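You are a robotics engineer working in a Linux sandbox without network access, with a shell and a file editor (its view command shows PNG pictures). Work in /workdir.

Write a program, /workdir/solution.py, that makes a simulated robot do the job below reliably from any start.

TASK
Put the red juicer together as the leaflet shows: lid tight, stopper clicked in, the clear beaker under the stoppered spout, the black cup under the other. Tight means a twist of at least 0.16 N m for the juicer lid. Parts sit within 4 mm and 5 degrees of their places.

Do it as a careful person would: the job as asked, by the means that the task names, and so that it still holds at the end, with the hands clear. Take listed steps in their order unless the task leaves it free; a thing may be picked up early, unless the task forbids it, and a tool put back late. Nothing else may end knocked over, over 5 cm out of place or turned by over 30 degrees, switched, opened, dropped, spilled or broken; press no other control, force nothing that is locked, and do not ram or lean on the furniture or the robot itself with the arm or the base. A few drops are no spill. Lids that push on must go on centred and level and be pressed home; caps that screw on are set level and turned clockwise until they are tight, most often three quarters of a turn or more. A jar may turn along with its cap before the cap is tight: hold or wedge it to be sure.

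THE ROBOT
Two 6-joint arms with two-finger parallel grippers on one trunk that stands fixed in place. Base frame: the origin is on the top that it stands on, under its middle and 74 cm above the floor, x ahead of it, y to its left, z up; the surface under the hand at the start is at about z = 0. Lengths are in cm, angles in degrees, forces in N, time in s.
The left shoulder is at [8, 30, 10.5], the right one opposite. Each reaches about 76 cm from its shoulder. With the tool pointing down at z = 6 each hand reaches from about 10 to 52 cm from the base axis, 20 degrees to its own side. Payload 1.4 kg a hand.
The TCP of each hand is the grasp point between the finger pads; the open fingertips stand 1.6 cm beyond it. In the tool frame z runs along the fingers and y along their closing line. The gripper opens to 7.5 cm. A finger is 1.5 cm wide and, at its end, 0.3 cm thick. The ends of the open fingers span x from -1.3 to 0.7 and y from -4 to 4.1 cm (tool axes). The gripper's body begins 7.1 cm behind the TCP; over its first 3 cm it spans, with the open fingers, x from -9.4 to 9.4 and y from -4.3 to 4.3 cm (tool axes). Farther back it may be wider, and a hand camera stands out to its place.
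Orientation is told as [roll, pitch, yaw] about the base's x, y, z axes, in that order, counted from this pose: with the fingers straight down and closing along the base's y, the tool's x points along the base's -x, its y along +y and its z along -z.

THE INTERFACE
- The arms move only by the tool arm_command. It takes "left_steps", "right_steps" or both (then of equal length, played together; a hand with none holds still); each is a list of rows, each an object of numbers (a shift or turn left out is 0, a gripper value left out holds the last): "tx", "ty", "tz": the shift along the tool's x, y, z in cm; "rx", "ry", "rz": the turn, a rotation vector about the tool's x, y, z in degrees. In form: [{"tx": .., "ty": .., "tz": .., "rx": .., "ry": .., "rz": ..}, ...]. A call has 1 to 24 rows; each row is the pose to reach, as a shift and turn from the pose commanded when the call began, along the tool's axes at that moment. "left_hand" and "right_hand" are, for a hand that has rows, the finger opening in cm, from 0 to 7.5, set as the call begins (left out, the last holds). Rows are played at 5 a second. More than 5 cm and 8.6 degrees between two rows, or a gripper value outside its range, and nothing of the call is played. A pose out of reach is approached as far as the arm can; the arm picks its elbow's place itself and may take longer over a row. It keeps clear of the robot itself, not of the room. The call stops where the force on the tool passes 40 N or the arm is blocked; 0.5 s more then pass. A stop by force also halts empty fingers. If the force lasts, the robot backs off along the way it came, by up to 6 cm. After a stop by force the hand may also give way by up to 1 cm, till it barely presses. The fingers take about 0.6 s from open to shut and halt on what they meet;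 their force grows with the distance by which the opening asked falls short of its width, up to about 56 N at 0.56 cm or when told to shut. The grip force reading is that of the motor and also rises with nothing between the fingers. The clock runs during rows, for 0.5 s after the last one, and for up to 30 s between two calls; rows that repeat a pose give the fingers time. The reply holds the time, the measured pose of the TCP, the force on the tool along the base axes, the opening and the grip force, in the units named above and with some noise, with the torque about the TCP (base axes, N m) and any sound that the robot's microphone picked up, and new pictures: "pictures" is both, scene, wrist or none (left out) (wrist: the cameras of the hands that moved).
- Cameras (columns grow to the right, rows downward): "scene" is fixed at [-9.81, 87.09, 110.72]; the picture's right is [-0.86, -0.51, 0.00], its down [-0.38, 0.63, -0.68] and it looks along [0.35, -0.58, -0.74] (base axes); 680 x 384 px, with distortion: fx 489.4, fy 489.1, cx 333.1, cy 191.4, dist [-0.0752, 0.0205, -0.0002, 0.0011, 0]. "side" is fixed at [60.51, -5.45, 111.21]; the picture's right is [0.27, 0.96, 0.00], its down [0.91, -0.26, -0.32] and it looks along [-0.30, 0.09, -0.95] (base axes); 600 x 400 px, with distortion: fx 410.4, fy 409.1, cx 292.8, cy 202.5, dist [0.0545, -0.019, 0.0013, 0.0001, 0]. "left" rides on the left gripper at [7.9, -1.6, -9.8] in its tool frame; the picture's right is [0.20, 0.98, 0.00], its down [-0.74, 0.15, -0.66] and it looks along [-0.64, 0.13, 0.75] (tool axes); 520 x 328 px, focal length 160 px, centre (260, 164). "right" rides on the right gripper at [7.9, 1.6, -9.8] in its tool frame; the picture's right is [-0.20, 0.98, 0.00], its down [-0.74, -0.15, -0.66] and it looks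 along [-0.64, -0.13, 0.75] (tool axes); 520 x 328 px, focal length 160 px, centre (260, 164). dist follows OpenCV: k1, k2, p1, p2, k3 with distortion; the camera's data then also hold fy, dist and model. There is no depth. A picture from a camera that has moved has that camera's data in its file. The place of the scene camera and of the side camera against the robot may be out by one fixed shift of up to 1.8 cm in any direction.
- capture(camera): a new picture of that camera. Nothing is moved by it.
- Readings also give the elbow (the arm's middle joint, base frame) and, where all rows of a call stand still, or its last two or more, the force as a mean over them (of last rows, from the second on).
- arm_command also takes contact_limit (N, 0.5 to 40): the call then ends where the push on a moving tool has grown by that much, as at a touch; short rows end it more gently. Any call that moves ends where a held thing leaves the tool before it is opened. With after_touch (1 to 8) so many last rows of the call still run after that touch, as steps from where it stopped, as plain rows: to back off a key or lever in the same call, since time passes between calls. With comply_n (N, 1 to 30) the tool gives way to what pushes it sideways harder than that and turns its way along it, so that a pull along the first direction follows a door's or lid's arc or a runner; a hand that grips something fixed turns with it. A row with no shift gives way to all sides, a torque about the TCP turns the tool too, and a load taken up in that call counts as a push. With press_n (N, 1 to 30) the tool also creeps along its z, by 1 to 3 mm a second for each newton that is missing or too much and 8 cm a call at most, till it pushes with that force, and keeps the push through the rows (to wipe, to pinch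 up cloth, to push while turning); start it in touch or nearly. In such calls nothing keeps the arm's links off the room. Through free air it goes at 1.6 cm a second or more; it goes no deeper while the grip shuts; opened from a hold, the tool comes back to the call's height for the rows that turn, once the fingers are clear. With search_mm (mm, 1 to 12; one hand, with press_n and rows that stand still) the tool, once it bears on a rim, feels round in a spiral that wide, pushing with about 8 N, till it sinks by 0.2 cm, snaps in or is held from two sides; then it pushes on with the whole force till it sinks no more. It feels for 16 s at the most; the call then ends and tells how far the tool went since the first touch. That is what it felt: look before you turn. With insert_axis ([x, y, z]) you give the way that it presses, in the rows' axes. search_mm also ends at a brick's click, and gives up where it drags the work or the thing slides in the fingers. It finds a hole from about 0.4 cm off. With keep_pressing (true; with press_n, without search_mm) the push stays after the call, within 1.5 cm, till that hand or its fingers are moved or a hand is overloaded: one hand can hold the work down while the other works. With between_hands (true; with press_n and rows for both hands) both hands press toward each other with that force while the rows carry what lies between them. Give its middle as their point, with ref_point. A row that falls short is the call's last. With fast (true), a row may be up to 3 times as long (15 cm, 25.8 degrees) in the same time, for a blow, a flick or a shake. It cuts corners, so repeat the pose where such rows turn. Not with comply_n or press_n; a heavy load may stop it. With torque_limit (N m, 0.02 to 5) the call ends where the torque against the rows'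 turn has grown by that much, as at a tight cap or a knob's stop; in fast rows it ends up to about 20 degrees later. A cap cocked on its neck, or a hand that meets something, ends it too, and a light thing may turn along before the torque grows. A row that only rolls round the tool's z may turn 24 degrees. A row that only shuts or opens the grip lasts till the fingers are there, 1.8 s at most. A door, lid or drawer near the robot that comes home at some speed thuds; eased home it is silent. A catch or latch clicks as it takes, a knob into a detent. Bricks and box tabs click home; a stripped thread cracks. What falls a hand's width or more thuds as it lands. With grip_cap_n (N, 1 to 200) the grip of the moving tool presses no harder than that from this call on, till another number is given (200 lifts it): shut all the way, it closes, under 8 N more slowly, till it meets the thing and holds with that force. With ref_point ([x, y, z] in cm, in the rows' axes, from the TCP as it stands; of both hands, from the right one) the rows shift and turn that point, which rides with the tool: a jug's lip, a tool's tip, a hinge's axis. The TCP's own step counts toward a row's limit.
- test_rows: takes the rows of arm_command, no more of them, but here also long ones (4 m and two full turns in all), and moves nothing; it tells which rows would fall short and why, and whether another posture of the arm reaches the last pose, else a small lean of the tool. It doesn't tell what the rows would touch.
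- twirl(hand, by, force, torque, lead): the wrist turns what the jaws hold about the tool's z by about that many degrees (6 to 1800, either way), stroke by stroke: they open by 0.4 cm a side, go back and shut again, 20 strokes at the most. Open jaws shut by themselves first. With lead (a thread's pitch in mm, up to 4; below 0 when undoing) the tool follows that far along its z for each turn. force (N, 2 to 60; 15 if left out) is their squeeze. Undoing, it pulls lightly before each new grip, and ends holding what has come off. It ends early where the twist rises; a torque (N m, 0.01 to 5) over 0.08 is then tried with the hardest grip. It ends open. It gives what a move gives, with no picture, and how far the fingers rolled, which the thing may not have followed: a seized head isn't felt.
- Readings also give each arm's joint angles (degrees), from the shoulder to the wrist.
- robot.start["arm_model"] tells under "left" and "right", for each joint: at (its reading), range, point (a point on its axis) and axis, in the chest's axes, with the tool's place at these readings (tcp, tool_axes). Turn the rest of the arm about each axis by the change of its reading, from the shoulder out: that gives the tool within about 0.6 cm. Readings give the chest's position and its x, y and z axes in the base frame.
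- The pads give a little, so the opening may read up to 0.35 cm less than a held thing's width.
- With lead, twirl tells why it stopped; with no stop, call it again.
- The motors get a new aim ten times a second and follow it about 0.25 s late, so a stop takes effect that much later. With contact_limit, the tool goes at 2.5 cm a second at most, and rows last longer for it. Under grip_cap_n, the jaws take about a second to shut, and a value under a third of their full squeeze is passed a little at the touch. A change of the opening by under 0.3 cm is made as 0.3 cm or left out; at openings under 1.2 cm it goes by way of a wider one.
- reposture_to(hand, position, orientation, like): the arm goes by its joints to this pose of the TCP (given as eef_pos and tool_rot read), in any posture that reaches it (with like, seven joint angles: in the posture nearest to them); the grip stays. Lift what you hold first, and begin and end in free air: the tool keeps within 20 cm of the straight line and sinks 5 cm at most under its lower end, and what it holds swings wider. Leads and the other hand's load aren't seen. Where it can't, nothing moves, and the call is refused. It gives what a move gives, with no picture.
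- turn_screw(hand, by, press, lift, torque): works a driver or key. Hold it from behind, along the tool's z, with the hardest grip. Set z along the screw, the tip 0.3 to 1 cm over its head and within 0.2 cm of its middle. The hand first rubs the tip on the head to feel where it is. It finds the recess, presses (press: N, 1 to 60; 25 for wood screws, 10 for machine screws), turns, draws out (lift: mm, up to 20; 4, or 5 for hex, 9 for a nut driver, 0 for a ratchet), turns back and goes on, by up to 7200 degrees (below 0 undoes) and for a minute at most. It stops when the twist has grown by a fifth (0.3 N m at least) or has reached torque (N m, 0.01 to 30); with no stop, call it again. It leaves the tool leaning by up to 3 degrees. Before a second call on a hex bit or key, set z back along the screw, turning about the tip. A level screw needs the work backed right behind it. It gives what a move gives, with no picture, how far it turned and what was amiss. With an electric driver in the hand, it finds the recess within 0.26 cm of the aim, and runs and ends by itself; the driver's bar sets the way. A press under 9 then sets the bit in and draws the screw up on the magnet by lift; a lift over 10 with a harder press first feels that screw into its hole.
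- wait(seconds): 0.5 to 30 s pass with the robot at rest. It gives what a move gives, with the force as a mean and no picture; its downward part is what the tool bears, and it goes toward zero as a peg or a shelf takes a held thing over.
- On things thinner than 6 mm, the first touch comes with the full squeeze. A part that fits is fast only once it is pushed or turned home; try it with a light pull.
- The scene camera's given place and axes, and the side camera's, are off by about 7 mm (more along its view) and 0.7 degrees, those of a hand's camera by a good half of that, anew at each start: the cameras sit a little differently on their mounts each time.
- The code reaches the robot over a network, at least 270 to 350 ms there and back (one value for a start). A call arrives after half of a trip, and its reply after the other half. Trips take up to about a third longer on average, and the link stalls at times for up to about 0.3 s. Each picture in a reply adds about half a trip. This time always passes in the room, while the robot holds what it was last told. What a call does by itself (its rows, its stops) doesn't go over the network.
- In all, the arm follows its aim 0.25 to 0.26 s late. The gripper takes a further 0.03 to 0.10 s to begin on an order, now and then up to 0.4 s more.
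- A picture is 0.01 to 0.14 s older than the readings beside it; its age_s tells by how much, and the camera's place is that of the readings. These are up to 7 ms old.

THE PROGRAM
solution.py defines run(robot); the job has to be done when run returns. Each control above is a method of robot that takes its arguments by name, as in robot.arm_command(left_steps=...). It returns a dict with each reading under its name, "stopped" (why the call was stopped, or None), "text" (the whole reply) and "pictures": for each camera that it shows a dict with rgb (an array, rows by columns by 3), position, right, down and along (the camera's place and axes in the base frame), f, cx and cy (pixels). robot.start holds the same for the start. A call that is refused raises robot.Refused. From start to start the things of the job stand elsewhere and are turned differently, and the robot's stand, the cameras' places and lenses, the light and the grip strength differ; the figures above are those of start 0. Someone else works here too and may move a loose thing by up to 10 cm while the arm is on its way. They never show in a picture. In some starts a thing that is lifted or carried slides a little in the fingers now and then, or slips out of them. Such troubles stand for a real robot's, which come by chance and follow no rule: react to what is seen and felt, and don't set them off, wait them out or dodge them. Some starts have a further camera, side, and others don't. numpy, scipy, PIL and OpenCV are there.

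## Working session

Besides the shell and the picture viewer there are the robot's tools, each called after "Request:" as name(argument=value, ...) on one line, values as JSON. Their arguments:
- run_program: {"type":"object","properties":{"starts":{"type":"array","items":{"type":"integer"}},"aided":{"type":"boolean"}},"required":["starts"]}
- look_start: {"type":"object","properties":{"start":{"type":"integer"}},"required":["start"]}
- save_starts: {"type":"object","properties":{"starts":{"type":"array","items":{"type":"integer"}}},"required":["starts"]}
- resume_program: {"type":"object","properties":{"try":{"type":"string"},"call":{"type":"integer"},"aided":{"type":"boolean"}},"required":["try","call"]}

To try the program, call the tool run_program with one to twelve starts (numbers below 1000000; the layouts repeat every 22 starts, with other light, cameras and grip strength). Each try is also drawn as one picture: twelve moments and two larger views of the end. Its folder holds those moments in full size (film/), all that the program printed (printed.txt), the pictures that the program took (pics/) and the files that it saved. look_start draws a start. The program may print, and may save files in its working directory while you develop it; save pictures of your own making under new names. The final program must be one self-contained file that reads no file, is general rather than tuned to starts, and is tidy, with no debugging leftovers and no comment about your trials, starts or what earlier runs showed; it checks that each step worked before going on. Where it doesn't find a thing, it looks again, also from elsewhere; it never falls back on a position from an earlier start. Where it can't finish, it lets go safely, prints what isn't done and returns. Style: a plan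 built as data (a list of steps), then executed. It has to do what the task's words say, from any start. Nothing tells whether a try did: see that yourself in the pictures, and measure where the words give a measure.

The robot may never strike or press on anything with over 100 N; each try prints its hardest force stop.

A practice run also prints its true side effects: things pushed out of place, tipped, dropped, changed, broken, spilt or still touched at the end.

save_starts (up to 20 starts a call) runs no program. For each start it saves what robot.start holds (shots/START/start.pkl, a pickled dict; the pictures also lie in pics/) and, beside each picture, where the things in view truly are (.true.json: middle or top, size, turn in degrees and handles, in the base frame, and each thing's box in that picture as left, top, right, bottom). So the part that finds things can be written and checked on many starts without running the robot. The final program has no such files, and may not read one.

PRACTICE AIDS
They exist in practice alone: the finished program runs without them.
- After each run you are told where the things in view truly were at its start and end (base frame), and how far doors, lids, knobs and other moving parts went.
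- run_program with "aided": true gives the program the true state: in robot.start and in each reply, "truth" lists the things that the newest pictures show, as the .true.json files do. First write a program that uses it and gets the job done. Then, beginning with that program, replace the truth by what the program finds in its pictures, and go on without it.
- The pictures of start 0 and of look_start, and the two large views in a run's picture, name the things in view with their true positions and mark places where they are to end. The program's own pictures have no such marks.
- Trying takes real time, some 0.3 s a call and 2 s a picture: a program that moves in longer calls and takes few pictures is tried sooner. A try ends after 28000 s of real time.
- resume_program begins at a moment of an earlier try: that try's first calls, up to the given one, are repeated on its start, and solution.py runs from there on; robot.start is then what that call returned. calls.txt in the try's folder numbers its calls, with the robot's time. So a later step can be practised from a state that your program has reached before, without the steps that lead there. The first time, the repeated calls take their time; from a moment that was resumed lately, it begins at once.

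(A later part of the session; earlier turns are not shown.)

```bash
cd /workdir/src && cat planning.py belief.py vision.py
```

```text
from functools import cache
from scipy.sparse.csgraph import dijkstra
from scipy.spatial.distance import cdist
from kinematics import *
# --- cut ---

# ----------------------------------------------------------------------------------------
# Free space, paths and the choice of grips.
# ----------------------------------------------------------------------------------------

FAR = 3.0                           # clearances are told up to here
HEADINGS = np.arange(0, 360, 10.0)
TILTS = np.arange(10, 81, 5.0)


class Failure(Exception):
    """A step did not work out."""


def gaps(tree, points, radii):
    return tree.query(points, distance_upper_bound=FAR + radii.max())[0] - radii


def shortest_route(nodes, passable):
    """The nodes that lead from the first one to the second; legs are only tried when they are needed."""
    lengths, tried = cdist(nodes, nodes) ** 1.1 + 30, {}
    while len(tried) < 400:
        before, route = dijkstra(lengths, indices=1, return_predecessors=True)[1], [0]
        if before[0] < 0:
            break
        while route[-1] != 1:
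            route.append(before[route[-1]])
        for a, b in zip(route, route[1:]):
            if not tried.get((a, b)) and not tried.setdefault((a, b), passable(nodes[a], nodes[b])):
                lengths[a, b] = lengths[b, a] = 0
                break
        else:
            return nodes[route]
    return None


class Space:
    """What one arm has to keep clear of: the table, parts, clutter, the mast and the other arm."""

    def __init__(self, chain, parts, clutter, other_arm):
        self.chain, self.parts, self.clutter = chain, parts, clutter
        self.robot = np.vstack([MAST_SPHERES, other_arm])

    def gaps_to_things(self, spheres):
        points, radii = spheres[..., :3], spheres[..., 3]
        room = np.full(radii.shape, FAR)
        for name, frame in self.parts.items():
            part, local = PARTS[name], apply(inverse(frame), points)
            near = ((np.hypot(local[..., 0], local[..., 1]) < part.radius + FAR + radii)
                    & (np.abs(local[..., 2] - part.height / 2) < part.height / 2 + FAR + radii))
            if near.any():
                room[near] = np.minimum(room[near], gaps(part.tree, local[near], radii[near]))
        return np.minimum(room, gaps(self.clutter, points, radii + 1.5))

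    def clearance(self, joints, opening, load=None):
        """The narrowest gap for each posture; load is a held part's name and pose in the tool."""
        tools = self.chain.forward(joints)[0]
        hand = self.chain.hand_spheres(tools, opening)
        if load:
            skin = apply(load[1], PARTS[load[0]].skin)
            hand = np.concatenate([hand, carried(tools, np.c_[skin, np.full(len(skin), 0.4)])], axis=1)
        spheres = np.concatenate([hand, self.chain.link_spheres(joints)], axis=1)
        room = np.minimum(self.gaps_to_things(spheres), spheres[..., 2] - spheres[..., 3]).min(1)
        for mine, theirs in ((spheres, self.robot), (hand, self.chain.column)):
            flat = mine.reshape(-1, 4)
            apart = (cdist(flat[:, :3], theirs[:, :3]) - theirs[:, 3]).min(1) - flat[:, 3]
            room = np.minimum(room, apart.reshape(len(mine), -1).min(1))
        return room

    def strain(self, tools, opening, least=0.2, load=None):
        """How cramped each series of tool poses is for the arm; infinite where it cannot be played."""
        joints = self.chain.solve(tools)
        leeway = self.chain.leeway(joints).min(1)
        cost = np.where(leeway > 4, (np.maximum(30 - leeway, 0) / 12) ** 2, np.inf)
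        room = np.full(len(tools), FAR)
        for postures in np.swapaxes(joints, 0, 1):
            live = np.isfinite(cost) & (room > least)
            if live.any():
                room[live] = np.minimum(room[live], self.clearance(postures[live], opening, load))
        return np.where(room > least, cost + 1.5 / np.maximum(room + 0.1, 0.1), np.inf)

    def path(self, start, goal, opening, load=None):
        """Postures that lead from start to goal along straight lines of the joints, or None."""
        ends = np.array([start, goal])
        tools, rooms = self.chain.forward(ends)[0], self.clearance(ends, opening, load)
        leeway = min(3, self.chain.leeway(ends).min() - 1)

        def free(postures):
            away = cdist(self.chain.forward(postures)[0][:, :3, 3], tools[:, :3, 3])
            needed = np.minimum(margin, (rooms - 0.25 + 0.15 * away).min(1))
            return (self.clearance(postures, opening, load) > needed) & (self.chain.leeway(postures) > leeway)

        def passable(a, b):
            postures = np.linspace(a, b, int(np.abs(a - b).max() / 2) + 9)[1:-1]
            return all(free(postures[first::7]).all() for first in (3, 0, 6, 1, 5, 2, 4))

        drawn = [shifted(tools @ pose(-back * UP), rise * UP) for back, rise in ((0, 5), (0, 12), (0, 20), (6, 1), (6, 8))]
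        folded = [ends + (0, -lift, bend, 0, 0, 0) for lift, bend in ((12, 0), (25, 0), (25, 15), (40, 15))]
        plain = np.vstack([*self.chain.solve(np.array(drawn)), *folded])
        random = np.random.default_rng(0)
        spread = random.normal(size=(300, 6)) * (25, 25, 25, 25, 15, 25) * random.uniform(0.2, 1.3, (300, 1))
        wild = np.vstack([plain, start + np.clip(random.uniform(-0.3, 1.3, (300, 1)), 0, 1) * (goal - start) + spread])
        for nodes, margin in ((plain, 2.9), (plain, 1.7), (wild, 1.7), (wild, 0.8)):
            route = shortest_route(np.vstack([ends, nodes[free(nodes)]]), passable)
            if route is not None:
                return route
        return None

    def strains(self, name, frame, way, opening, least):
        """The strain of each grip on a part that moves from a pose along a straight way."""
        tools = shifted((frame @ grips(name)).reshape(-1, 1, 4, 4), np.linspace(0, 1, 3)[:, None] * way)
        return self.strain(tools, opening, least).reshape(grips(name).shape[:3])


@cache
def grips(name):
    """Tool poses on a part, by tilt, side of the rim and heading."""
    return np.array([PARTS[name].grip.poses(HEADINGS, tilt) for tilt in TILTS]).reshape(len(TILTS), -1, len(HEADINGS), 4, 4)


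@cache
def awkwardness(name):
    """A cost for each grip: infinite where the open hand would meet the part itself."""
    part = PARTS[name]
    finger = FINGER_SPHERES + (0, part.grip.opening / 2, 0, 0)
    camera = np.c_[HAND_CAMERA * [(1, 1, 1), (1, -1, 1)], (2.1, 2.1)]
    spheres = carried(grips(name), np.vstack([finger, finger * (1, -1, 1, 1), PALM_SPHERES, camera]))
    room = np.minimum(gaps(part.tree, spheres[..., :3], spheres[..., 3]).min(-1), 0.6)
    return np.where(room > 0.05, 5 * (0.6 - room) + TILTS[:, None, None] / 40, np.inf)


def turned(strains, degrees):
    """The strains of the same grips once the part is turned about its axis."""
    return np.roll(strains, -round(degrees / HEADINGS[1]), axis=-1)


def fitting_turns(name):
    """The turns about its own axis that leave a part as it was."""
    return np.arange(0, 360, PARTS[name].period or HEADINGS[1])


def best_grip(name, pickings, placings=None):
    """Of strains by hand for taking and for leaving a part: the least sum, its hand and its grip."""
    options = []
    for hand, picking in pickings.items():
        placing = np.min([turned(placings[hand], turn) for turn in fitting_turns(name)], axis=0) if placings else 0
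        total = picking + placing + awkwardness(name)
        options.append((total.min(), hand, grips(name)[np.unravel_index(total.argmin(), total.shape)]))
    return min(options, key=lambda option: option[0])
import copy
from scipy.linalg import block_diag
from planning import *
# --- cut ---

# ----------------------------------------------------------------------------------------
# What is known of every pose, as one Kalman filter.  The arms' readings are off by some
# degrees, so their errors are estimated along with the cameras' mounts and the parts' places.
# ----------------------------------------------------------------------------------------

STANDING = (1, 1, 0.01, 0.01, 0.01, 1)      # scales the doubt about a thing that rests on the table


class Belief:
    """The joint covariance of small corrections to all its members."""

    def __init__(self):
        self.members, self.covariance = [], np.zeros((0, 0))

    def enrol(self, member, deviations):
        member.slots = np.arange(len(deviations)) + len(self.covariance)
        self.members.append(member)
        self.covariance = block_diag(self.covariance, np.diag(deviations ** 2))

    def loosen(self, slots, deviations, kept=1.0):
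        """Keep only a share of what is known about some corrections, and add fresh doubt."""
        self.covariance[slots] *= kept
        self.covariance[:, slots] *= kept
        self.covariance[slots, slots] += np.square(deviations)

    def doubt(self, jacobian):
        return jacobian @ self.covariance @ jacobian.T

    def update(self, jacobian, prior, twist, posterior=None):
        """Take in that a twist with the prior covariance came out as given, with the posterior."""
        gain = self.covariance @ jacobian.T @ np.linalg.inv(prior)
        for member in self.members:
            member.correct(gain[member.slots] @ twist)
        if posterior is not None:
            self.covariance -= gain @ (prior - posterior) @ gain.T
            self.covariance = (self.covariance + self.covariance.T) / 2


class Frame:
    """An uncertain pose that rides on a parent: a tool, another frame, or None for the room."""

    def __init__(self, belief, parent, local, deviations):
        self.belief, self.parent, self.local = belief, parent, local
        belief.enrol(self, deviations)

    @property
    def pose(self):
        return self.parent.pose @ self.local if self.parent else self.local

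    def jacobian(self):
        """How the corrections move this frame, as twists about the room's origin."""
        result = self.parent.jacobian() if self.parent else np.zeros((6, len(self.belief.covariance)))
        result[:, self.slots] = adjoint(self.pose)
        return result

    def correct(self, change):
        self.local = twisted(self.local, change)

    def reset(self, parent, local, deviations):
        self.parent, self.local = parent, local
        self.belief.loosen(self.slots, deviations, kept=0)

    def loosen(self, deviations):
        """Allow for a small move; a thing on the table stays upright on it."""
        self.belief.loosen(self.slots, deviations * (1 if self.parent else STANDING))

    def rides_on(self, frames):
        return self in frames or (isinstance(self.parent, Frame) and self.parent.rides_on(frames))

    def ride_on(self, parent):
        """Change the parent, keeping the pose and all that is known about it."""
        rows, covariance = relative_jacobian(self, parent), self.belief.covariance
        self.parent, self.local = parent, inverse(parent.pose) @ self.pose if parent else self.pose
        covariance[self.slots] = rows @ covariance
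        covariance[:, self.slots] = covariance @ rows.T

    def frozen(self):
        """A frame that stays where this one is now, and shares its doubt."""
        twin = Frame(self.belief, self, np.eye(4), np.zeros(6))
        twin.ride_on(None)
        return twin

    def doubt(self, observer=None):
        """The covariance of this frame's twist against an observer, or against the room."""
        return self.belief.doubt(relative_jacobian(self, observer))


class Tool:
    """Where a tool truly is, given where its motors say that it is."""
    OFFSETS, STAND, PLAY = slice(0, 6), slice(6, 12), slice(12, 18)
    SAG = np.radians([0, 0, 0, 0.6, 0.9, 0.64])       # for each N m of load
    PLAY_SPREAD = spreads(0.1, 0.25)                    # what the model misses; it fades with travel

    def __init__(self, belief, chain, reading):
        self.belief, self.chain, self.reading = belief, chain, reading
        self.errors = np.r_[np.zeros(6), 0, 0, -0.5, 0, np.radians(-0.9), 0, np.zeros(6)]
        belief.enrol(self, np.r_[np.radians([0.4, 0.5, 0.5, 3, 1.5, 2]), spreads((1.2, 0.8, 0.8), (0.3, 0.5, 0.01)),
                                 self.PLAY_SPREAD])

    @property
    def pose(self):
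        return self.truly(self.reading)

    def posture(self, reading):
        """The true joint angles, and the pose of the arm's stand against its nominal place."""
        joints, foot = self.chain.solve(reading), pose(self.chain.foot)
        stand = twisted(foot, self.errors[self.STAND]) @ inverse(foot)
        return joints + np.degrees(self.errors[self.OFFSETS] + self.SAG * self.chain.wrist_loads(joints)), stand

    def truly(self, reading):
        joints, stand = self.posture(reading)
        return twisted(stand @ self.chain.forward(joints)[0], self.errors[self.PLAY])

    def reading_for(self, target):
        """The reading at which the tool truly has the target pose."""
        reading = self.chain.forward(self.true_chain().solve(target) - np.degrees(self.errors[self.OFFSETS]))[0]
        for _ in range(3):
            reading = reading @ inverse(self.truly(reading)) @ target
        return reading

    def true_chain(self):
        """The arm's chain with its foot and joint limits where they truly are."""
        chain = copy.copy(self.chain)
        chain.foot = chain.foot + self.errors[self.STAND][:3]
        chain.limits = chain.limits + np.degrees(self.errors[self.OFFSETS])[:, None]
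        return chain

    def jacobian(self):
        joints, stand = self.posture(self.reading)
        points, axes = self.chain.axes(joints)
        result = np.zeros((6, len(self.belief.covariance)))
        result[:, self.slots] = np.hstack([adjoint(stand) @ np.vstack([np.cross(points, axes).T, axes.T]),
                                           adjoint(stand @ pose(self.chain.foot)), adjoint(self.pose)])
        return result

    def correct(self, change):
        self.errors = self.errors + change

    def moved_to(self, reading):
        kept = np.exp(-np.linalg.norm(twist_between(self.reading, reading) / spreads(25, 60)))
        self.errors[self.PLAY] *= kept
        self.belief.loosen(self.slots[self.PLAY], self.PLAY_SPREAD * np.sqrt(1 - kept ** 2), kept)
        self.reading = reading


def relative_jacobian(frame, observer):
    """How the corrections move a frame against an observer, as twists in its own axes."""
    return adjoint(inverse(frame.pose)) @ (frame.jacobian() - (observer.jacobian() if observer else 0))
import cv2
from functools import cached_property
from belief import *
# --- cut ---

# ----------------------------------------------------------------------------------------
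# Pictures, and fitting the parts' outlines to the edges in them.
# ----------------------------------------------------------------------------------------

EDGE_BIAS = 0.22                    # pixels by which an edge shows up on its dark side
DIRECTIONS = 16
MODEL_ERROR = np.diag(spreads(0.03, 0.15) ** 2)


def camera_pose(data):
    left, _, right = np.linalg.svd(np.transpose([data["right"], data["down"], data["along"]]))
    return pose(data["position"], left @ right)


class Picture:
    """An undistorted picture, scaled so that the table is white, and the frame it was taken from."""

    def __init__(self, data, camera):
        self.camera, self.eye = camera, camera.pose
        self.focal, self.centre = data["f"], np.array([data["cx"], data["cy"]]) - 0.5
        image = data["rgb"].astype(np.float32)
        if "dist" in data:
            lens, ideal = (np.array([[self.focal, 0, self.centre[0]], [0, fy, self.centre[1]], [0, 0, 1]])
                           for fy in (data["fy"], self.focal))
            maps = cv2.initUndistortRectifyMap(lens, np.array(data["dist"]), None, ideal, image.shape[1::-1], cv2.CV_32F)
            image = cv2.remap(image, *maps, cv2.INTER_CUBIC, borderMode=cv2.BORDER_REPLICATE)
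        grey = image[np.ptp(image, axis=2) < 0.3 * image.max(2)]
        white = np.median(grey[grey.sum(1) >= np.percentile(grey.sum(1), 60)], axis=0)
        self.image = cv2.GaussianBlur(image / white, (0, 0), 0.7)
        self.size = np.array(image.shape[1::-1])
        self.hidden = np.pad(np.zeros(self.size[::-1] - 6, np.uint8), 3, constant_values=1)

    def refresh(self):
        """Take over what has been learnt about the camera's pose."""
        self.eye = self.camera.pose

    def slack(self):
        """By how many cm a place on the table may be off in this picture."""
        distance = self.eye[2, 3] / max(-self.eye[2, 2], 0.6)
        moves = adjoint(pose(-distance * UP))[:2]
        return np.sqrt(np.trace(moves @ self.camera.doubt() @ moves.T))

    def project(self, points, frames=np.eye(4)):
        """Pixels and depths of points in the room, or in one or more frames."""
        local = apply(inverse(self.eye) @ frames, points)
        return local[..., :2] / np.maximum(local[..., 2:], 0.5) * self.focal + self.centre, local[..., 2]

    def rays(self, pixels):
        return unit(np.c_[(pixels - self.centre) / self.focal, np.ones(len(pixels))]) @ self.eye[:3, :3].T

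    def indices(self, pixels):
        """The rows and columns of the nearest pixels."""
        columns, rows = (np.clip(pixels[..., k] + 0.5, 0, self.size[k] - 1).astype(int) for k in (0, 1))
        return rows, columns

    def covers(self, pixels):
        return self.hidden[self.indices(pixels)] == 0

    def shows(self, points):
        pixels, depths = self.project(points)
        return (depths > 2) & self.covers(pixels)

    def hide_hull(self, corners, border=9):
        outline = cv2.convexHull(self.project(corners)[0].round().astype(np.int32))
        cv2.fillConvexPoly(self.hidden, outline, 1)
        cv2.polylines(self.hidden, [outline], True, 1, border)

    def hide_spheres(self, spheres):
        corners = unit(np.array([(x, y, z) for x in (-1, 0, 1) for y in (-1, 0, 1) for z in (-1, 0, 1)]))
        for sphere in spheres[self.project(spheres[:, :3])[1] > spheres[:, 3] + 2]:
            self.hide_hull(sphere[:3] + sphere[3] * corners)

    def without(self, scene):
        """The same picture with the parts of a scene hidden."""
        self.refresh()
        rest = copy.copy(self)
        rest.hidden, rest.edge_distances = self.hidden.copy(), self.edge_distances
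        for name, frame in scene.items():
            if self.project(PARTS[name].skin, frame)[1].min() > 2:
                for solid in PARTS[name].solids:
                    rest.hide_hull(apply(frame, solid.corners), 3)
        return rest

    def gradient(self):
        """How fast the blue rises to the right and downward; every paint is darker in it than the table."""
        return [cv2.Sobel(self.image[..., 2], cv2.CV_32F, *order) / 8 for order in ((1, 0), (0, 1))]

    @cached_property
    def edge_distances(self):
        """Quarter pixels to the nearest strong and faint edge, for each direction of brightening."""
        across, down = self.gradient()
        slope, angle = np.hypot(across, down), np.arctan2(down, across)
        kinds = slope > 0.035, (slope > 0.013) & (cv2.dilate(slope, np.ones((3, 3))) < 0.08)
        ways = [np.cos(angle - np.float32(2 * np.pi * k / DIRECTIONS)) > 0.9 for k in range(DIRECTIONS)]
        return np.array([[cv2.convertScaleAbs(cv2.distanceTransform(np.uint8(~(kind & way)), cv2.DIST_L2, 3).clip(0, 63), alpha=4)
                          for way in ways] for kind in kinds])

    def off_edge(self, pixels, normals, faint):
        """How many pixels each expected edge lies from the nearest one of its kind and direction."""
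        ways = np.round(np.arctan2(normals[..., 1], normals[..., 0]) * (DIRECTIONS / (2 * np.pi))).astype(int)
        return self.edge_distances[(np.int_(faint), ways, *self.indices(pixels))] * np.float32(0.25)

    def nearest_edges(self, pixels, normals, contrasts, reach):
        """How far along its normal each expected edge lies, and how clearly it shows (0 to 1)."""
        steps = np.arange(-reach - 1, reach + 1.01, 0.5)
        spots = (pixels[:, None] + steps[:, None] * normals[:, None]).astype(np.float32)
        colours = cv2.remap(self.image, spots[..., 0], spots[..., 1], cv2.INTER_CUBIC, borderMode=cv2.BORDER_REPLICATE)
        levels = np.einsum("nsc,nc->ns", colours, contrasts / (contrasts ** 2).sum(1, keepdims=True))
        rise = (levels[:, 2:] - levels[:, :-2]) / 0.15
        before, at, after, steps = rise[:, :-2], rise[:, 1:-1], rise[:, 2:], steps[2:-2]
        merit = np.where((at > before) & (at >= after), np.clip(at, 0, 1) * np.exp(-1.4 * (steps / reach) ** 2), 0)
        best = np.arange(len(pixels)), merit.argmax(1)
        between = 0.25 * (before - after)[best] / np.minimum((before - 2 * at + after)[best], -1e-9)
        found = merit[best] > 0.05
        return np.where(found, steps[best[1]] + between + EDGE_BIAS, 0), found * np.clip(at[best], 0, 1) ** 2


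def shade(scene, eye, rays):
    """The colours that the parts of a scene (poses by name) give along rays, before white."""
    reaches, paints = [np.full((len(rays), 1), 1e6)], [(1, 1, 1, 1)]
    for name, frame in scene.items():
        part, start, local = PARTS[name], apply(inverse(frame), eye), rays @ frame[:3, :3]
        near = np.linalg.norm(np.cross(local, part.middle - start), axis=1) < part.span + 0.1
        for solid in part.solids if near.any() else ():
            hits = np.sort(solid.hits(start, local[near]), axis=1)[:, :1 if solid.paint.opacity == 1 else 4]
            reaches.append(np.full((len(rays), hits.shape[1]), np.inf))
            reaches[-1][near] = hits
            paints += [(*solid.paint.colour, solid.paint.opacity)] * hits.shape[1]
    layers = np.array(paints)[np.argsort(np.hstack(reaches), axis=1)[:, :12]]
    light = np.cumprod(np.c_[np.ones(len(rays)), 1 - layers[:, :-1, 3]], axis=1)
    return ((light * layers[..., 3])[..., None] * layers[..., :3]).sum(1)


class Outline:
    """Points on the edges that something should show, in its own frame.

    The tangents run so that the brighter side is on their right in the picture.
    """

    def __init__(self, points, tangents, contrasts):
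        self.points, self.tangents, self.contrasts = points, tangents, contrasts
        self.weights = np.minimum(np.linalg.norm(contrasts, axis=1) / 0.4, 1)

    @classmethod
    def of_part(cls, picture, scene, name, pixels_apart=4, round_only=False):
        frame, eye = scene[name], picture.eye[:3, 3]
        start = apply(inverse(frame), eye)
        pixel = np.linalg.norm(start - PARTS[name].middle) / picture.focal
        solids = [solid for solid in PARTS[name].solids if solid.rough < 1.3 * pixel and (solid.round or not round_only)]
        points, tangents = map(np.vstack, zip(*(solid.outline(start, min(pixels_apart * pixel, 0.6)) for solid in solids)))
        shown = picture.shows(apply(frame, points))
        points, tangents = points[shown], tangents[shown]
        pixels, normals = cls(points, tangents, tangents).seen(picture, frame)
        left, right = np.split(shade(scene, eye, picture.rays(np.vstack([pixels - 0.03 * normals,
                                                                         pixels + 0.03 * normals]))), 2)
        signs = np.where((right - left).sum(1, keepdims=True) < 0, -1, 1)
        clear = np.linalg.norm(right - left, axis=1) > 0.05
        return cls(points[clear], (signs * tangents)[clear], (signs * (right - left))[clear])

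    def seen(self, picture, frame):
        """The points' pixels, and the normals there."""
        pixels = picture.project(apply(frame, self.points))[0]
        ahead = picture.project(apply(frame, self.points + 0.01 * self.tangents))[0]
        return pixels, unit(ahead - pixels)[:, ::-1] * (-1, 1)

    def motion(self, picture, frame):
        """How each pixel moves with a twist of the frame: an array of 2 x 6 matrices."""
        relative = inverse(picture.eye) @ frame
        local = apply(relative, self.points)
        slopes = relative[:2, :3] - (local[:, :2] / local[:, 2:])[..., None] * relative[2, :3]
        slopes *= picture.focal / local[:, 2, None, None]
        return np.concatenate([slopes, np.cross(self.points[:, None], slopes)], axis=2)

    def wander(self, picture, frame, prior):
        """By how many pixels the outline may be off."""
        motion = self.motion(picture, frame)
        return np.sqrt(np.einsum("nij,jk,nik->n", motion, prior, motion).mean())

    def search(self, picture, frame, prior):
        """The twist, within the prior, that lays the strong edges best onto those in the picture."""
        pixels, normals = self.seen(picture, frame)
        faint = self.contrasts[:, 2].max() < 0.3
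        chosen = np.flatnonzero(faint | (self.contrasts[:, 2] > 0.3))
        if len(chosen) < 12:
            return np.zeros(6)
        chosen, root = chosen[::len(chosen) // 250 + 1], np.linalg.cholesky(prior)
        motion = (self.motion(picture, frame)[chosen] @ root).reshape(-1, 6).T
        random = np.random.default_rng(0)
        trials = random.normal(size=(2500, 6)) * random.uniform(0.3, 1.5, (2500, 1))
        for softness in (6, 5, 4, 3, 3, 2, 2, 1.5):
            spots = pixels[chosen] + (trials @ motion).reshape(len(trials), -1, 2)
            merit = np.exp(-picture.off_edge(spots, normals[chosen], faint) / softness).mean(1)
            best = trials[np.argsort(0.003 * (trials ** 2).sum(1) - merit)[:30]]
            a, b, c = best[random.integers(0, 30, (3, 600))]
            trials = np.vstack([best, a + (b - c) / 2 + random.normal(size=a.shape) * 0.015 * softness])
        return root @ best[0]

    def fit(self, picture, frame, prior, twist, reaches=(4, 3, 2, 2)):
        """Refine a twist.  Returns it, its covariance, and the share of the edges that were found."""
        firmness = np.linalg.inv(prior)
        for reach in reaches:
            moved = twisted(frame, twist)
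            pixels, normals = self.seen(picture, moved)
            offsets, clarity = picture.nearest_edges(pixels, normals, self.contrasts, reach)
            slopes, step = np.einsum("ni,nij->nj", normals, self.motion(picture, moved)), np.zeros(6)
            for _ in range(5):
                misses = offsets - slopes @ step
                weights = 0.5 * self.weights * clarity / (1 + (4 * misses / reach) ** 2)
                information = slopes.T @ (slopes * weights[:, None]) + firmness
                step = np.linalg.solve(information, slopes.T @ (weights * offsets) - firmness @ twist)
            twist = twist + step
        agreement = np.average(np.sqrt(clarity) * (np.abs(misses) < 0.9), weights=self.weights)
        return twist, np.linalg.inv(information), agreement
```

```bash
cd /workdir/src && cat finding.py hands.py cell.py
```

```text
from scipy import ndimage
from vision import *
# --- cut ---

# ----------------------------------------------------------------------------------------
# Searching the whole table for a part.
# ----------------------------------------------------------------------------------------

PITCH = 0.6
GRID = np.stack(np.meshgrid(np.arange(0, 66, PITCH), np.arange(-88, 88, PITCH), 0, indexing="ij"), axis=-1)[:, :, 0]
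WITHIN_REACH = np.hypot(GRID[..., 0] - 8, np.abs(GRID[..., 1]) - 30) < 63


def resemblance(colours, paints):
    """How well colours match paints, from 0 to 1."""
    expected, shading, tinge = (np.float32([getattr(paint, field) for paint in paints])
                                for field in ("colour", "shading", "tinge"))
    seen, known = (np.maximum(values @ np.float32([1, 1, 1]) / 3, 0.08)[..., None] for values in (colours, expected))
    hues = (colours - seen) / seen - (expected - known) / known
    return np.exp(-0.5 * ((np.log(seen / known)[..., 0] / shading) ** 2 + np.square(hues).sum(-1) / (2 * tinge ** 2)))


@dataclass
class Template:
    """How a part's round pieces look from its +x side, in an order that lets the first few points stand for all."""
    edges: np.ndarray
    tangents: np.ndarray
    faint: np.ndarray
    patches: np.ndarray
    paints: list

    def match(self, picture, frames, scales, count):
        """For each pose: how much it looks like the part, and which share of the part can be seen."""
        edges, patches = self.edges[:count], self.patches[:count // 2]
        pixels = picture.project(np.vstack([edges, edges + 0.05 * self.tangents[:count], patches]), frames)[0]
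        pixels, ahead, spots = np.split(pixels, [len(edges), 2 * len(edges)], axis=1)
        misses = picture.off_edge(pixels, (ahead - pixels)[..., ::-1] * np.float32([-1, 1]), self.faint[:count])
        hues = resemblance(picture.image[picture.indices(spots)], self.paints[:count // 2])
        shown, bare = picture.covers(pixels), picture.covers(spots)
        outline = (np.exp(-misses / (0.8 + 0.3 * scales[:, None])) * shown).sum(1) / (shown.sum(1) + count / 24)
        return outline * np.sqrt((hues * bare).sum(1) / (bare.sum(1) + count / 48)), shown.mean(1)


def scattered(points, count):
    """Indices of points, each as far as can be from those before it."""
    chosen, room = [0], np.inf
    while len(chosen) < min(count, len(points)):
        room = np.minimum(room, np.linalg.norm(points - points[chosen[-1]], axis=1))
        chosen.append(room.argmax())
    return np.array(chosen)


@cache
def template(name, elevation):
    axes = euler("y", -elevation) @ np.array([(0, 0, -1), (1, 0, 0), (0, -1, 0)])
    blank = dict(rgb=np.full((200, 200, 3), 200), f=350, cx=100, cy=100)
    camera = Frame(Belief(), None, pose(PARTS[name].middle - 55 * axes[:, 2], axes), np.zeros(6))
    picture, scene = Picture(blank, camera), {name: np.eye(4)}
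    outline = Outline.of_part(picture, scene, name, 1.5, round_only=True)
    rims = picture.project(outline.points)[0]
    faint = outline.contrasts[:, 2] < 0.2
    edges = np.flatnonzero(~faint | (faint.mean() > 0.9))
    edges = edges[scattered(rims[edges], 48)]
    patches, paints = zip(*((point, solid.paint) for solid in PARTS[name].solids if solid.round
                            for point in thinned(solid.surface(0.3), 0.4)))
    pixels = picture.project(patches)[0]
    colours = shade(scene, picture.eye[:3, 3], picture.rays(pixels))
    own = np.array([np.abs(colour - paint.colour).max() < 0.05 if paint.opacity == 1 else colour.min() > 0.62
                    for colour, paint in zip(colours, paints)])
    depth = cKDTree(rims).query(pixels)[0] * own
    inside = np.flatnonzero(depth > min(4, np.percentile(depth[own], 70)))
    inside = inside[scattered(pixels[inside], 24)]
    return Template(outline.points[edges], outline.tangents[edges], faint[edges],
                    np.array(patches)[inside], [paints[index] for index in inside])


def evidence(picture, name):
    """For each place on the grid, how much it looks like the part, and how well it can be seen."""
    likeness, weights = np.zeros((2, *WITHIN_REACH.shape))
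    toward = picture.eye[:3, 3] - GRID - PARTS[name].middle
    scales = picture.focal / np.linalg.norm(toward, axis=-1)
    elevations = 10 * np.round(np.degrees(np.arcsin(unit(toward)[..., 2])) / 10)
    pixels, depths = picture.project(GRID + PARTS[name].middle)
    open_places = WITHIN_REACH & (depths > 8) & (pixels > 0).all(-1) & (pixels < picture.size).all(-1) & (elevations > 10)
    for count in (10, 48):
        for elevation in np.unique(elevations[open_places]):
            group = open_places & (elevations == elevation)
            frames = standing(*GRID[group].T, np.degrees(np.arctan2(toward[group, 1], toward[group, 0])))
            likeness[group], weights[group] = template(name, elevation).match(picture, frames, scales[group], count)
        open_places &= likeness > max(0.08, np.percentile(likeness, 96))
        likeness[~open_places] = 0
    return likeness, weights ** 2 * np.minimum(scales / 4, 1.3)


def yaw_merits(picture, name, place, yaws):
    """For each yaw, how well the pieces that stick out of a part's round body show where they should."""
    solids = PARTS[name].solids
    points, paints = zip(*((point, solid.paint) for solid in solids if not solid.round
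                           for point in thinned(solid.surface(0.5), 1.2)))
    pixels = picture.project(points, standing(*place, yaws))[0]
    rays = picture.rays(pixels.reshape(-1, 2))
    clear = np.all([np.isinf(solid.hits(picture.eye[:3, 3] - place, rays)).all(1)
                    for solid in solids if solid.round and solid.paint.opacity == 1], axis=0)
    matches = resemblance(picture.image[picture.indices(pixels)], paints) - 0.3
    return (matches * (picture.covers(pixels) & clear.reshape(matches.shape))).mean(1)


def candidates(pictures, name, last_seen=None):
    """Yield the likeliest poses of a part on the table, best first, each with its merit."""
    likeness, weights = np.swapaxes([evidence(picture, name) for picture in pictures], 0, 1)
    votes, reaches = likeness * weights, [int(1.8 * picture.slack() / PITCH + 0.5) for picture in pictures]
    pooled = [sum(ndimage.maximum_filter(layer, 2 * reach + 1) for layer, reach in zip(layers, reaches))
              for layers in (votes, weights)]
    merits, yaws = pooled[0] / (pooled[1] + 0.5), np.arange(0, PARTS[name].period or 1, 5)
    if last_seen is not None:
        yaws = yaws + yaw_of(last_seen)
        merits *= np.interp(np.linalg.norm(GRID - last_seen[:3, 3] * (1, 1, 0), axis=-1), (12, 35), (1, 0.5))
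    while merits.max() > 0:
        peak = GRID.reshape(-1, 3)[merits.argmax()]
        steps = np.abs(GRID - peak).max(-1) / PITCH
        nearby = np.array([np.where(steps < reach + 0.5, layer, 0).ravel() for layer, reach in zip(votes, reaches)])
        places, shares = GRID.reshape(-1, 3)[nearby.argmax(1)], nearby.max(1)
        turns = sum(share * yaw_merits(picture, name, place, yaws)
                    for picture, place, share in zip(pictures, places, shares) if share > 0 and len(yaws) > 1)
        yield standing(*places[np.argmax(shares / (np.array(reaches) + 2))], yaws[np.argmax(turns)]), merits.max()
        merits[steps * PITCH < 4] = 0


def clutter_points(pictures, scene):
    """Points of whatever else stands on the table: pictures show them as filled, and none as empty."""
    points = np.stack(np.meshgrid(np.arange(4, 74, 1.5), np.arange(-90, 90, 1.5), np.arange(1, 28, 2.0)), axis=-1)
    filled, empty = np.zeros((2, *points.shape[:-1]))
    for picture in (picture.without(scene) for picture in pictures):
        slope = np.hypot(*picture.gradient())
        plain = cv2.medianBlur(np.uint8((slope < 0.025) & (resemblance(picture.image, [TABLE]) > 0.1)), 3)
        (pixels, depths), seen = picture.project(points), picture.shows(points)
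        room = cv2.distanceTransform(plain, cv2.DIST_L2, 3)[picture.indices(pixels)] * depths / picture.focal
        empty += seen & (room > 0.2 + picture.slack())
        filled += seen & (room < 0.3)
    heights = (points[..., 2] * ((np.cumsum(empty, axis=-1) == 0) & (filled > 1))).max(-1)
    footprints = cKDTree(np.vstack([apply(frame, PARTS[name].skin)[:, :2] for name, frame in scene.items()]))
    apart = footprints.query(points[..., 0, :2])[0]
    solid = (apart > 2) & (heights > 0) & (filled[..., :2].sum(-1) > 2)
    cores = solid & (apart > 4) & (ndimage.convolve(np.int_(solid), np.ones((3, 3), int)) > 2)
    solid &= ndimage.binary_dilation(cores, np.ones((3, 3)))
    heights = (apart > 2) * ndimage.grey_closing(solid * heights, 7)
    return points[points[..., 2] <= heights[..., None]]
from finding import *
# --- cut ---

# ----------------------------------------------------------------------------------------
# One arm with its gripper and camera.  All poses given to it are true poses of the tool.
# ----------------------------------------------------------------------------------------

WIDE_OPEN = 7.5
ROWS_PER_CALL = 24
BRISK, CARRYING, GENTLE = spreads(4.2, 7.2), spreads(3.2, 5.5), spreads(0.8, 3.0)     # longest rows
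PARKED = np.array([-45, -42, 122, 38, 90, 0.0])


def read_pose(reply, side):
    return pose(reply[f"{side}_eef_pos"], euler("xyz", *reply[f"{side}_tool_rot"]) @ TOOL_DOWN)


def mirrored(joints, side):
    """A posture of the left arm, for the arm on the given side."""
    return joints if side == "left" else (joints - (0, 0, 0, 0, 180, 0)) * (-1, 1, 1, 1, -1, -1)


def paced(poses, longest):
    """Indices into finely spaced poses that make rows which start and end slowly."""
    shifts = np.linalg.norm(np.diff(poses[:, :3, 3], axis=0), axis=1)
    turns = np.linalg.norm(turn_of(poses[1:, :3, :3] @ np.swapaxes(poses[:-1, :3, :3], 1, 2)), axis=1)
    effort = np.r_[0, np.cumsum(np.maximum(shifts / longest[0], turns / longest[3]))]
    count = int(effort[-1]) + 3
    speeds = np.minimum(np.minimum(np.arange(count), np.arange(count)[::-1]) / 3 + 1 / 3, 1)
    marks = np.cumsum(speeds) / speeds.sum() * effort[-1]
    return np.minimum(np.searchsorted(effort, marks), len(poses) - 1)


class Hand:
    def __init__(self, robot, side, belief):
        self.robot, self.side, self.belief = robot, side, belief
        self.aim = read_pose(robot.start, side)         # the pose last commanded, as the motors count
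        self.tool = Tool(belief, Chain(side, robot.start), self.aim)
        self.mount = inverse(self.aim) @ camera_pose(robot.start["pictures"][side])
        self.camera = Frame(belief, self.tool, self.mount, spreads(0.3, 0.35))
        self.opening, self.twist, self.sounds = robot.start[f"{side}_grip_width"], 0.0, ""
        self.load = None                                # the name of the part that it carries

    @property
    def pose(self):
        return self.tool.pose

    @property
    def joints(self):
        return self.tool.true_chain().solve(self.pose)

    def spheres(self, joints=None):
        """Rough spheres around the whole arm, as it stands or in a given posture."""
        chain = self.tool.true_chain()
        joints = self.joints if joints is None else joints
        fingers = beads((-1, 0, -2), (-4, 0, -6), 6.0)
        return np.vstack([carried(chain.forward(joints)[0], np.vstack([fingers, chain.palm])),
                          chain.link_spheres(joints), chain.column])

    def command(self, readings, origin, opening=None, **options):
        """Play rows that lead from an origin to the given poses.  Returns whether they were cut short."""
        steps = inverse(origin) @ np.array(readings)
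        rows = np.c_[steps[:, :3, 3], np.degrees(turn_of(steps))].tolist()
        options[f"{self.side}_steps"] = [dict(zip(("tx", "ty", "tz", "rx", "ry", "rz"), row)) for row in rows]
        if opening is not None:
            options[f"{self.side}_hand"] = float(np.clip(opening, 0, WIDE_OPEN))
        try:
            reply = self.robot.arm_command(**options)
        except self.robot.Refused as refusal:
            raise Failure(f"a move of the {self.side} hand was refused ({refusal})") from refusal
        self.tool.moved_to(read_pose(reply, self.side))
        self.opening, self.twist = reply[f"{self.side}_grip_width"], reply[f"{self.side}_moment"][2]
        self.sounds += str(reply.get("heard") or "")
        stopped = reply["stopped"] or ""
        short = bool(stopped) or any("out of reach" in key for key in reply)
        self.aim = self.tool.reading if short else self.aim @ steps[-1]
        if "left the tool" in stopped:
            name, self.load = self.load or "grip", None
            raise Failure(f"the {self.side} hand lost the {name}")
        if stopped and "torque" not in stopped:
            raise Failure(stopped)
        return short

    def follow(self, poses, **options):
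        """Move through true poses, counted from where the tool has got to."""
        readings, origin = [self.tool.reading_for(target) for target in poses], self.tool.reading
        for first in range(0, len(readings), ROWS_PER_CALL):
            batch = readings[first:first + ROWS_PER_CALL]
            if self.command(batch, origin, **options):
                return True
            origin = batch[-1]
        return False

    def glide(self, *targets, pace=GENTLE):
        """Move along straight lines through poses."""
        legs = [(start, twist_between(start, end)) for start, end in zip((self.pose, *targets), targets)]
        poses = np.array([nudged(start, share * twist) for start, twist in legs for share in np.linspace(0, 1, 100)])
        self.follow(poses[paced(poses, pace)])

    def swing(self, postures, **options):
        """Move through free air along straight lines of the joints."""
        joints = np.vstack([np.linspace(a, b, int(6 * np.abs(a - b).max()) + 2)
                            for a, b in zip(postures, postures[1:])])
        poses = self.tool.true_chain().forward(joints)[0]
        self.follow(poses[paced(poses, CARRYING if self.load else BRISK)], **options)
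        self.aim = self.tool.reading

    def settle(self, target, within=spreads(0.08, 0.6)):
        """Work off what the joints' friction leaves between the tool and its target."""
        for _ in range(3):
            if (np.abs(twist_between(self.pose, target)) < within).all():
                break
            self.follow([target])
        self.aim = self.tool.reading

    def lean(self, target, rows=2):
        """Go toward a near pose while in touch with something, without building up side force.

        The command is set beyond the target by the present lag, within bounds.
        """
        lag = np.clip(twist_between(self.tool.reading, self.aim), -spreads(0.4, 1.2), spreads(0.4, 1.2))
        self.aim_at(nudged(self.tool.reading_for(target), lag), rows)

    def aim_at(self, reading, rows):
        twist = twist_between(self.aim, reading)
        rows = max(rows, int(np.abs(twist / CARRYING).max() * 1.8) + 1)
        return self.command([nudged(self.aim, share * twist) for share in np.linspace(0, 1, rows + 1)[1:]], self.aim)

    def relax(self):
        """Take back the push of a command that lies beyond where the tool has got to."""
        self.aim_at(self.tool.reading, 2)

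    def set_fingers(self, opening, force=200):
        self.command([self.aim] * 2, self.aim, opening, grip_cap_n=force)

    def capture(self):
        """A picture from the hand's camera, with the hand's own shape hidden."""
        data = self.robot.capture(camera=self.side)["pictures"][self.side]
        self.tool.moved_to(camera_pose(data) @ inverse(self.mount))
        picture = Picture(data, self.camera)
        self.hide_from(picture)
        return picture

    def hide_from(self, picture):
        for piece in FINGER:
            for side in (-1, 1):
                picture.hide_hull(apply(self.pose, (np.array(piece) + (0, self.opening / 2, 0)) * (1, side, 1)))
        for xs, ys, zs in (((-9.2, 0.7), (-6.2, 6.2), (-8, -6.3)), ((-8.5, 0), (-4.5, 4.5), (-13, -8))):
            picture.hide_hull(apply(self.pose, [(x, y, z) for x in xs for y in ys for z in zs]))

    def check_mount(self, picture):
        """Learn from the open fingers' edges how the camera sits on the hand."""
        points, tangents = along_lines(FINGER_EDGES[:, 0], FINGER_EDGES[:, 1], 0.1)
        points = points + (0, self.opening / 2, 0)
        outline = Outline(np.vstack([points, points * (1, -1, 1)]), np.vstack([tangents, tangents * (-1, 1, -1)]),
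                          np.full((2 * len(points), 3), 0.7))
        outline.weights *= 0.3
        jacobian = relative_jacobian(self.tool, self.camera)
        prior = self.belief.doubt(jacobian) + MODEL_ERROR
        twist, posterior, agreement = outline.fit(picture, self.pose, prior, outline.search(picture, self.pose, prior))
        if agreement > 0.7:
            self.belief.update(jacobian, prior, twist, posterior)
        picture.refresh()
from itertools import islice
from hands import *
# --- cut ---

# ----------------------------------------------------------------------------------------
# The work cell: both hands, the cameras, and what is known of the parts and of the clutter.
# ----------------------------------------------------------------------------------------

PLAUSIBLE = 0.2                     # likeness from which a place is worth a closer look
CONFIRMED = 0.5                     # share of a part's expected edges that proves it to be there
MISSING = 0.35                      # share under which it may have gone
VANTAGES = np.array([standing(yaw=heading) @ pose(axes=euler("y", -tilt) @ TOOL_DOWN @ euler("z", roll)) @ pose((1, 0, -back))
                     for heading in range(0, 360, 20) for tilt in (20, 35, 50, 65)
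                     for roll in (-90, 0, 90) for back in (13, 22)])


class Cell:
    def __init__(self, robot):
        self.robot, self.belief = robot, Belief()
        self.hands = [Hand(robot, side, self.belief) for side in SIDES]
        self.cameras = {name: Frame(self.belief, None, camera_pose(data), spreads(1.2, 0.7))
                        for name, data in robot.start["pictures"].items() if name not in SIDES}
        self.things, self.clutter = {}, cKDTree(np.empty((0, 3)))

    def other(self, hand):
        return self.hands[hand is self.hands[0]]

    def pose_of(self, name):
        """A part's pose; None stands for the table."""
        return self.things[name].pose if name else np.eye(4)

    def scene(self, *without):
        """The poses of the parts, less the named ones and those that ride on them."""
        gone = [self.things[name] for name in without if name in self.things]
        return {name: thing.pose for name, thing in self.things.items() if not thing.rides_on(gone)}

    def loose(self):
        """The parts that stand on the table."""
        return [name for name, thing in self.things.items() if thing.parent is None]

    def bottom_of(self, name):
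        """The part on the table that a part rides on, or that it is."""
        return next((other for other in self.loose() if name not in self.scene(other)), name)

    def put(self, name, on, frame, deviations):
        """Take a part to have this pose in the room, and to rest on another one or on the table."""
        parent, local = self.things.get(on), inverse(self.pose_of(on)) @ frame
        if not parent:
            local, deviations = standing(*frame[:2, 3], 0, yaw_of(frame)), deviations * STANDING
        if name in self.things:
            self.things[name].reset(parent, local, deviations)
        else:
            self.things[name] = Frame(self.belief, parent, local, deviations)

    # -- seeing ---------------------------------------------------------------------------

    def hide_robot(self, picture, holder=None):
        picture.hide_spheres(np.vstack([MAST_SPHERES] + [
            hand.tool.chain.column if hand is holder else hand.spheres() for hand in self.hands]))
        return picture

    def hand_picture(self, hand, lasting=False):
        """A picture from a hand's camera; a lasting one can still be used once the hand has moved."""
        picture = self.hide_robot(hand.capture(), hand)
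        if lasting:
            if hand.opening > WIDE_OPEN - 0.2:
                hand.check_mount(picture)
            picture.camera = hand.camera.frozen()
        return picture

    def fixed_pictures(self, reply=None):
        """A picture from each fixed camera: a new one, or the one in a reply."""
        return [self.hide_robot(Picture((reply or self.robot.capture(camera=name))["pictures"][name], camera))
                for name, camera in self.cameras.items()]

    def track(self, picture, name):
        """Refine a part's pose from a picture.  Returns how well it shows there; None if out of sight."""
        picture.refresh()
        thing, scene = self.things[name], self.scene()
        outline = Outline.of_part(picture, scene, name)
        if outline.weights.sum() < 6:
            return None
        jacobian = relative_jacobian(thing, picture.camera)
        prior, twist = self.belief.doubt(jacobian) + MODEL_ERROR, np.zeros(6)
        if outline.wander(picture, thing.pose, prior) > 1.5:
            twist = outline.search(picture, thing.pose, prior)
            outline = Outline.of_part(picture, {**scene, name: twisted(thing.pose, twist)}, name)
            if outline.weights.sum() < 6:
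                return 0.0
        twist, posterior, agreement = outline.fit(picture, thing.pose, prior, twist)
        if agreement > CONFIRMED and twist @ np.linalg.solve(prior, twist) < 40:
            self.belief.update(jacobian, prior, twist, posterior)
            return agreement
        return min(agreement, CONFIRMED)

    def confirms(self, picture, name):
        return (self.track(picture, name) or 0) > CONFIRMED

    def study(self, picture, within=45):
        """Track the parts near a camera, those that look largest first; returns how well each shows."""
        distances = {name: np.linalg.norm(apply(frame, PARTS[name].middle) - picture.eye[:3, 3])
                     for name, frame in self.scene().items()}
        names = sorted(distances, key=lambda name: distances[name] / PARTS[name].span)
        agreements = {name: self.track(picture, name) for name in names if distances[name] < within}
        return {name: agreement for name, agreement in agreements.items() if agreement is not None}

    def look(self, hand, name=None):
        """Look with a hand's camera; returns the parts that it confirms.  A named one is searched for."""
        picture = self.hand_picture(hand)
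        seen = {part for part, agreement in self.study(picture).items() if agreement > CONFIRMED}
        if name and name not in seen:
            self.things[name].loosen(spreads(0.6, 5))
            if self.confirms(picture, name):
                seen.add(name)
        return seen

    def find(self, name, pictures):
        """Search the table for a part, and confirm it by its outline.  Returns whether it was found."""
        known = self.pose_of(name) if name in self.things else None
        rests = [picture.without(self.scene(name)) for picture in pictures]
        pictures = sorted(pictures, key=Picture.slack)
        for frame, merit in islice(candidates(rests, name, known), 3):
            if merit < PLAUSIBLE:
                break
            self.put(name, None, frame, spreads(pictures[0].slack() + 0.8, 6))
            agreements = [self.track(picture, name) for picture in pictures]
            agreements = [agreement for agreement in agreements if agreement is not None]
            if agreements and np.percentile(agreements, 75) > CONFIRMED:
                return True
        if known is None:
            self.things.pop(name, None)
        else:
            self.put(name, None, known, spreads(0.3, 2))
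        return False

    def review(self):
        """Check the table with the fixed cameras, and follow up the parts that have been moved."""
        pictures = self.fixed_pictures()
        reports = [self.study(picture, np.inf) for picture in pictures]
        for name in self.loose():
            if max((report[name] for report in reports if name in report), default=1) < MISSING:
                self.find(name, pictures)

    def views(self, point, count=3):
        """Yield new pictures of a point, each time from another side."""
        sights = []
        for _ in range(count):
            options = [(*self.vantage(hand, point, sights), hand) for hand in self.hands if not hand.load]
            cost, target, hand = min(options, key=lambda option: option[0])
            if np.isinf(cost):
                return
            if not self.other(hand).load:
                self.park(self.other(hand))
            self.travel(hand, target, WIDE_OPEN)
            sights.append(unit(hand.camera.pose[:3, 3] - point))
            yield [self.hand_picture(hand, lasting=True), *self.fixed_pictures()]

    def vantage(self, hand, point, sights):
        """The cost and the pose of a hand's best view of a point, away from the sights tried before."""
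        space, tools = self.space(hand, parked=not self.other(hand).load), shifted(VANTAGES, point)
        tools = tools[tools[:, 2, 3] > 16]
        eyes = apply(tools, hand.mount[None, :3, 3])[:, 0]
        line = np.linspace(point + 8 * unit(eyes - point), eyes, 8, axis=1)
        blocked = space.gaps_to_things(np.insert(line, 3, 1.0, axis=-1)).min(1) < 0
        repeated = np.max([unit(eyes - point) @ sight for sight in sights] + [0 * blocked + 0.5], axis=0)
        cost = (space.strain(tools[:, None], WIDE_OPEN, 2) + 8 * np.abs(unit(eyes - point)[:, 2] - 0.65)
                + np.linalg.norm(eyes - point, axis=1) / 8 + 10 * blocked + 20 * repeated)
        return cost.min(), tools[cost.argmin()]

    def locate(self, name):
        """Find a part that is not where it was thought to be."""
        place, pictures = self.pose_of(name)[:3, 3] * (1, 1, 0), []
        for fresh in self.views(place + PARTS[name].middle):
            for picture in fresh:
                self.study(picture)
            pictures = [picture for picture in pictures if picture.camera not in self.cameras.values()] + fresh
            if self.find(name, pictures):
                return
        raise Failure(f"the {name} is not to be found standing on the table")

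    # -- moving ---------------------------------------------------------------------------

    def space(self, hand, scene=None, parked=False):
        """The room for one hand, with the other one where it is or parked."""
        other = self.other(hand)
        spheres = other.spheres(mirrored(PARKED, other.side) if parked else None)
        return Space(hand.tool.true_chain(), self.scene() if scene is None else scene, self.clutter, spheres)

    def travel(self, hand, target, opening=None):
        """Take the hand through free air to a pose."""
        for _ in range(3):
            space = self.space(hand, self.scene(hand.load))
            load = hand.load and (hand.load, self.things[hand.load].local)
            postures = space.path(hand.joints, space.chain.solve(target), max(hand.opening, opening or 0), load)
            if postures is None:
                break
            hand.swing(postures, opening=opening)
            if (np.abs(twist_between(hand.pose, target)) < spreads(2.5, 10)).all():
                return
        raise Failure(f"the {hand.side} hand has no free way")

    def park(self, hand):
        target = hand.tool.true_chain().forward(mirrored(PARKED, hand.side))[0]
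        if np.linalg.norm(target[:3, 3] - hand.pose[:3, 3]) > 4:
            self.travel(hand, target)
```

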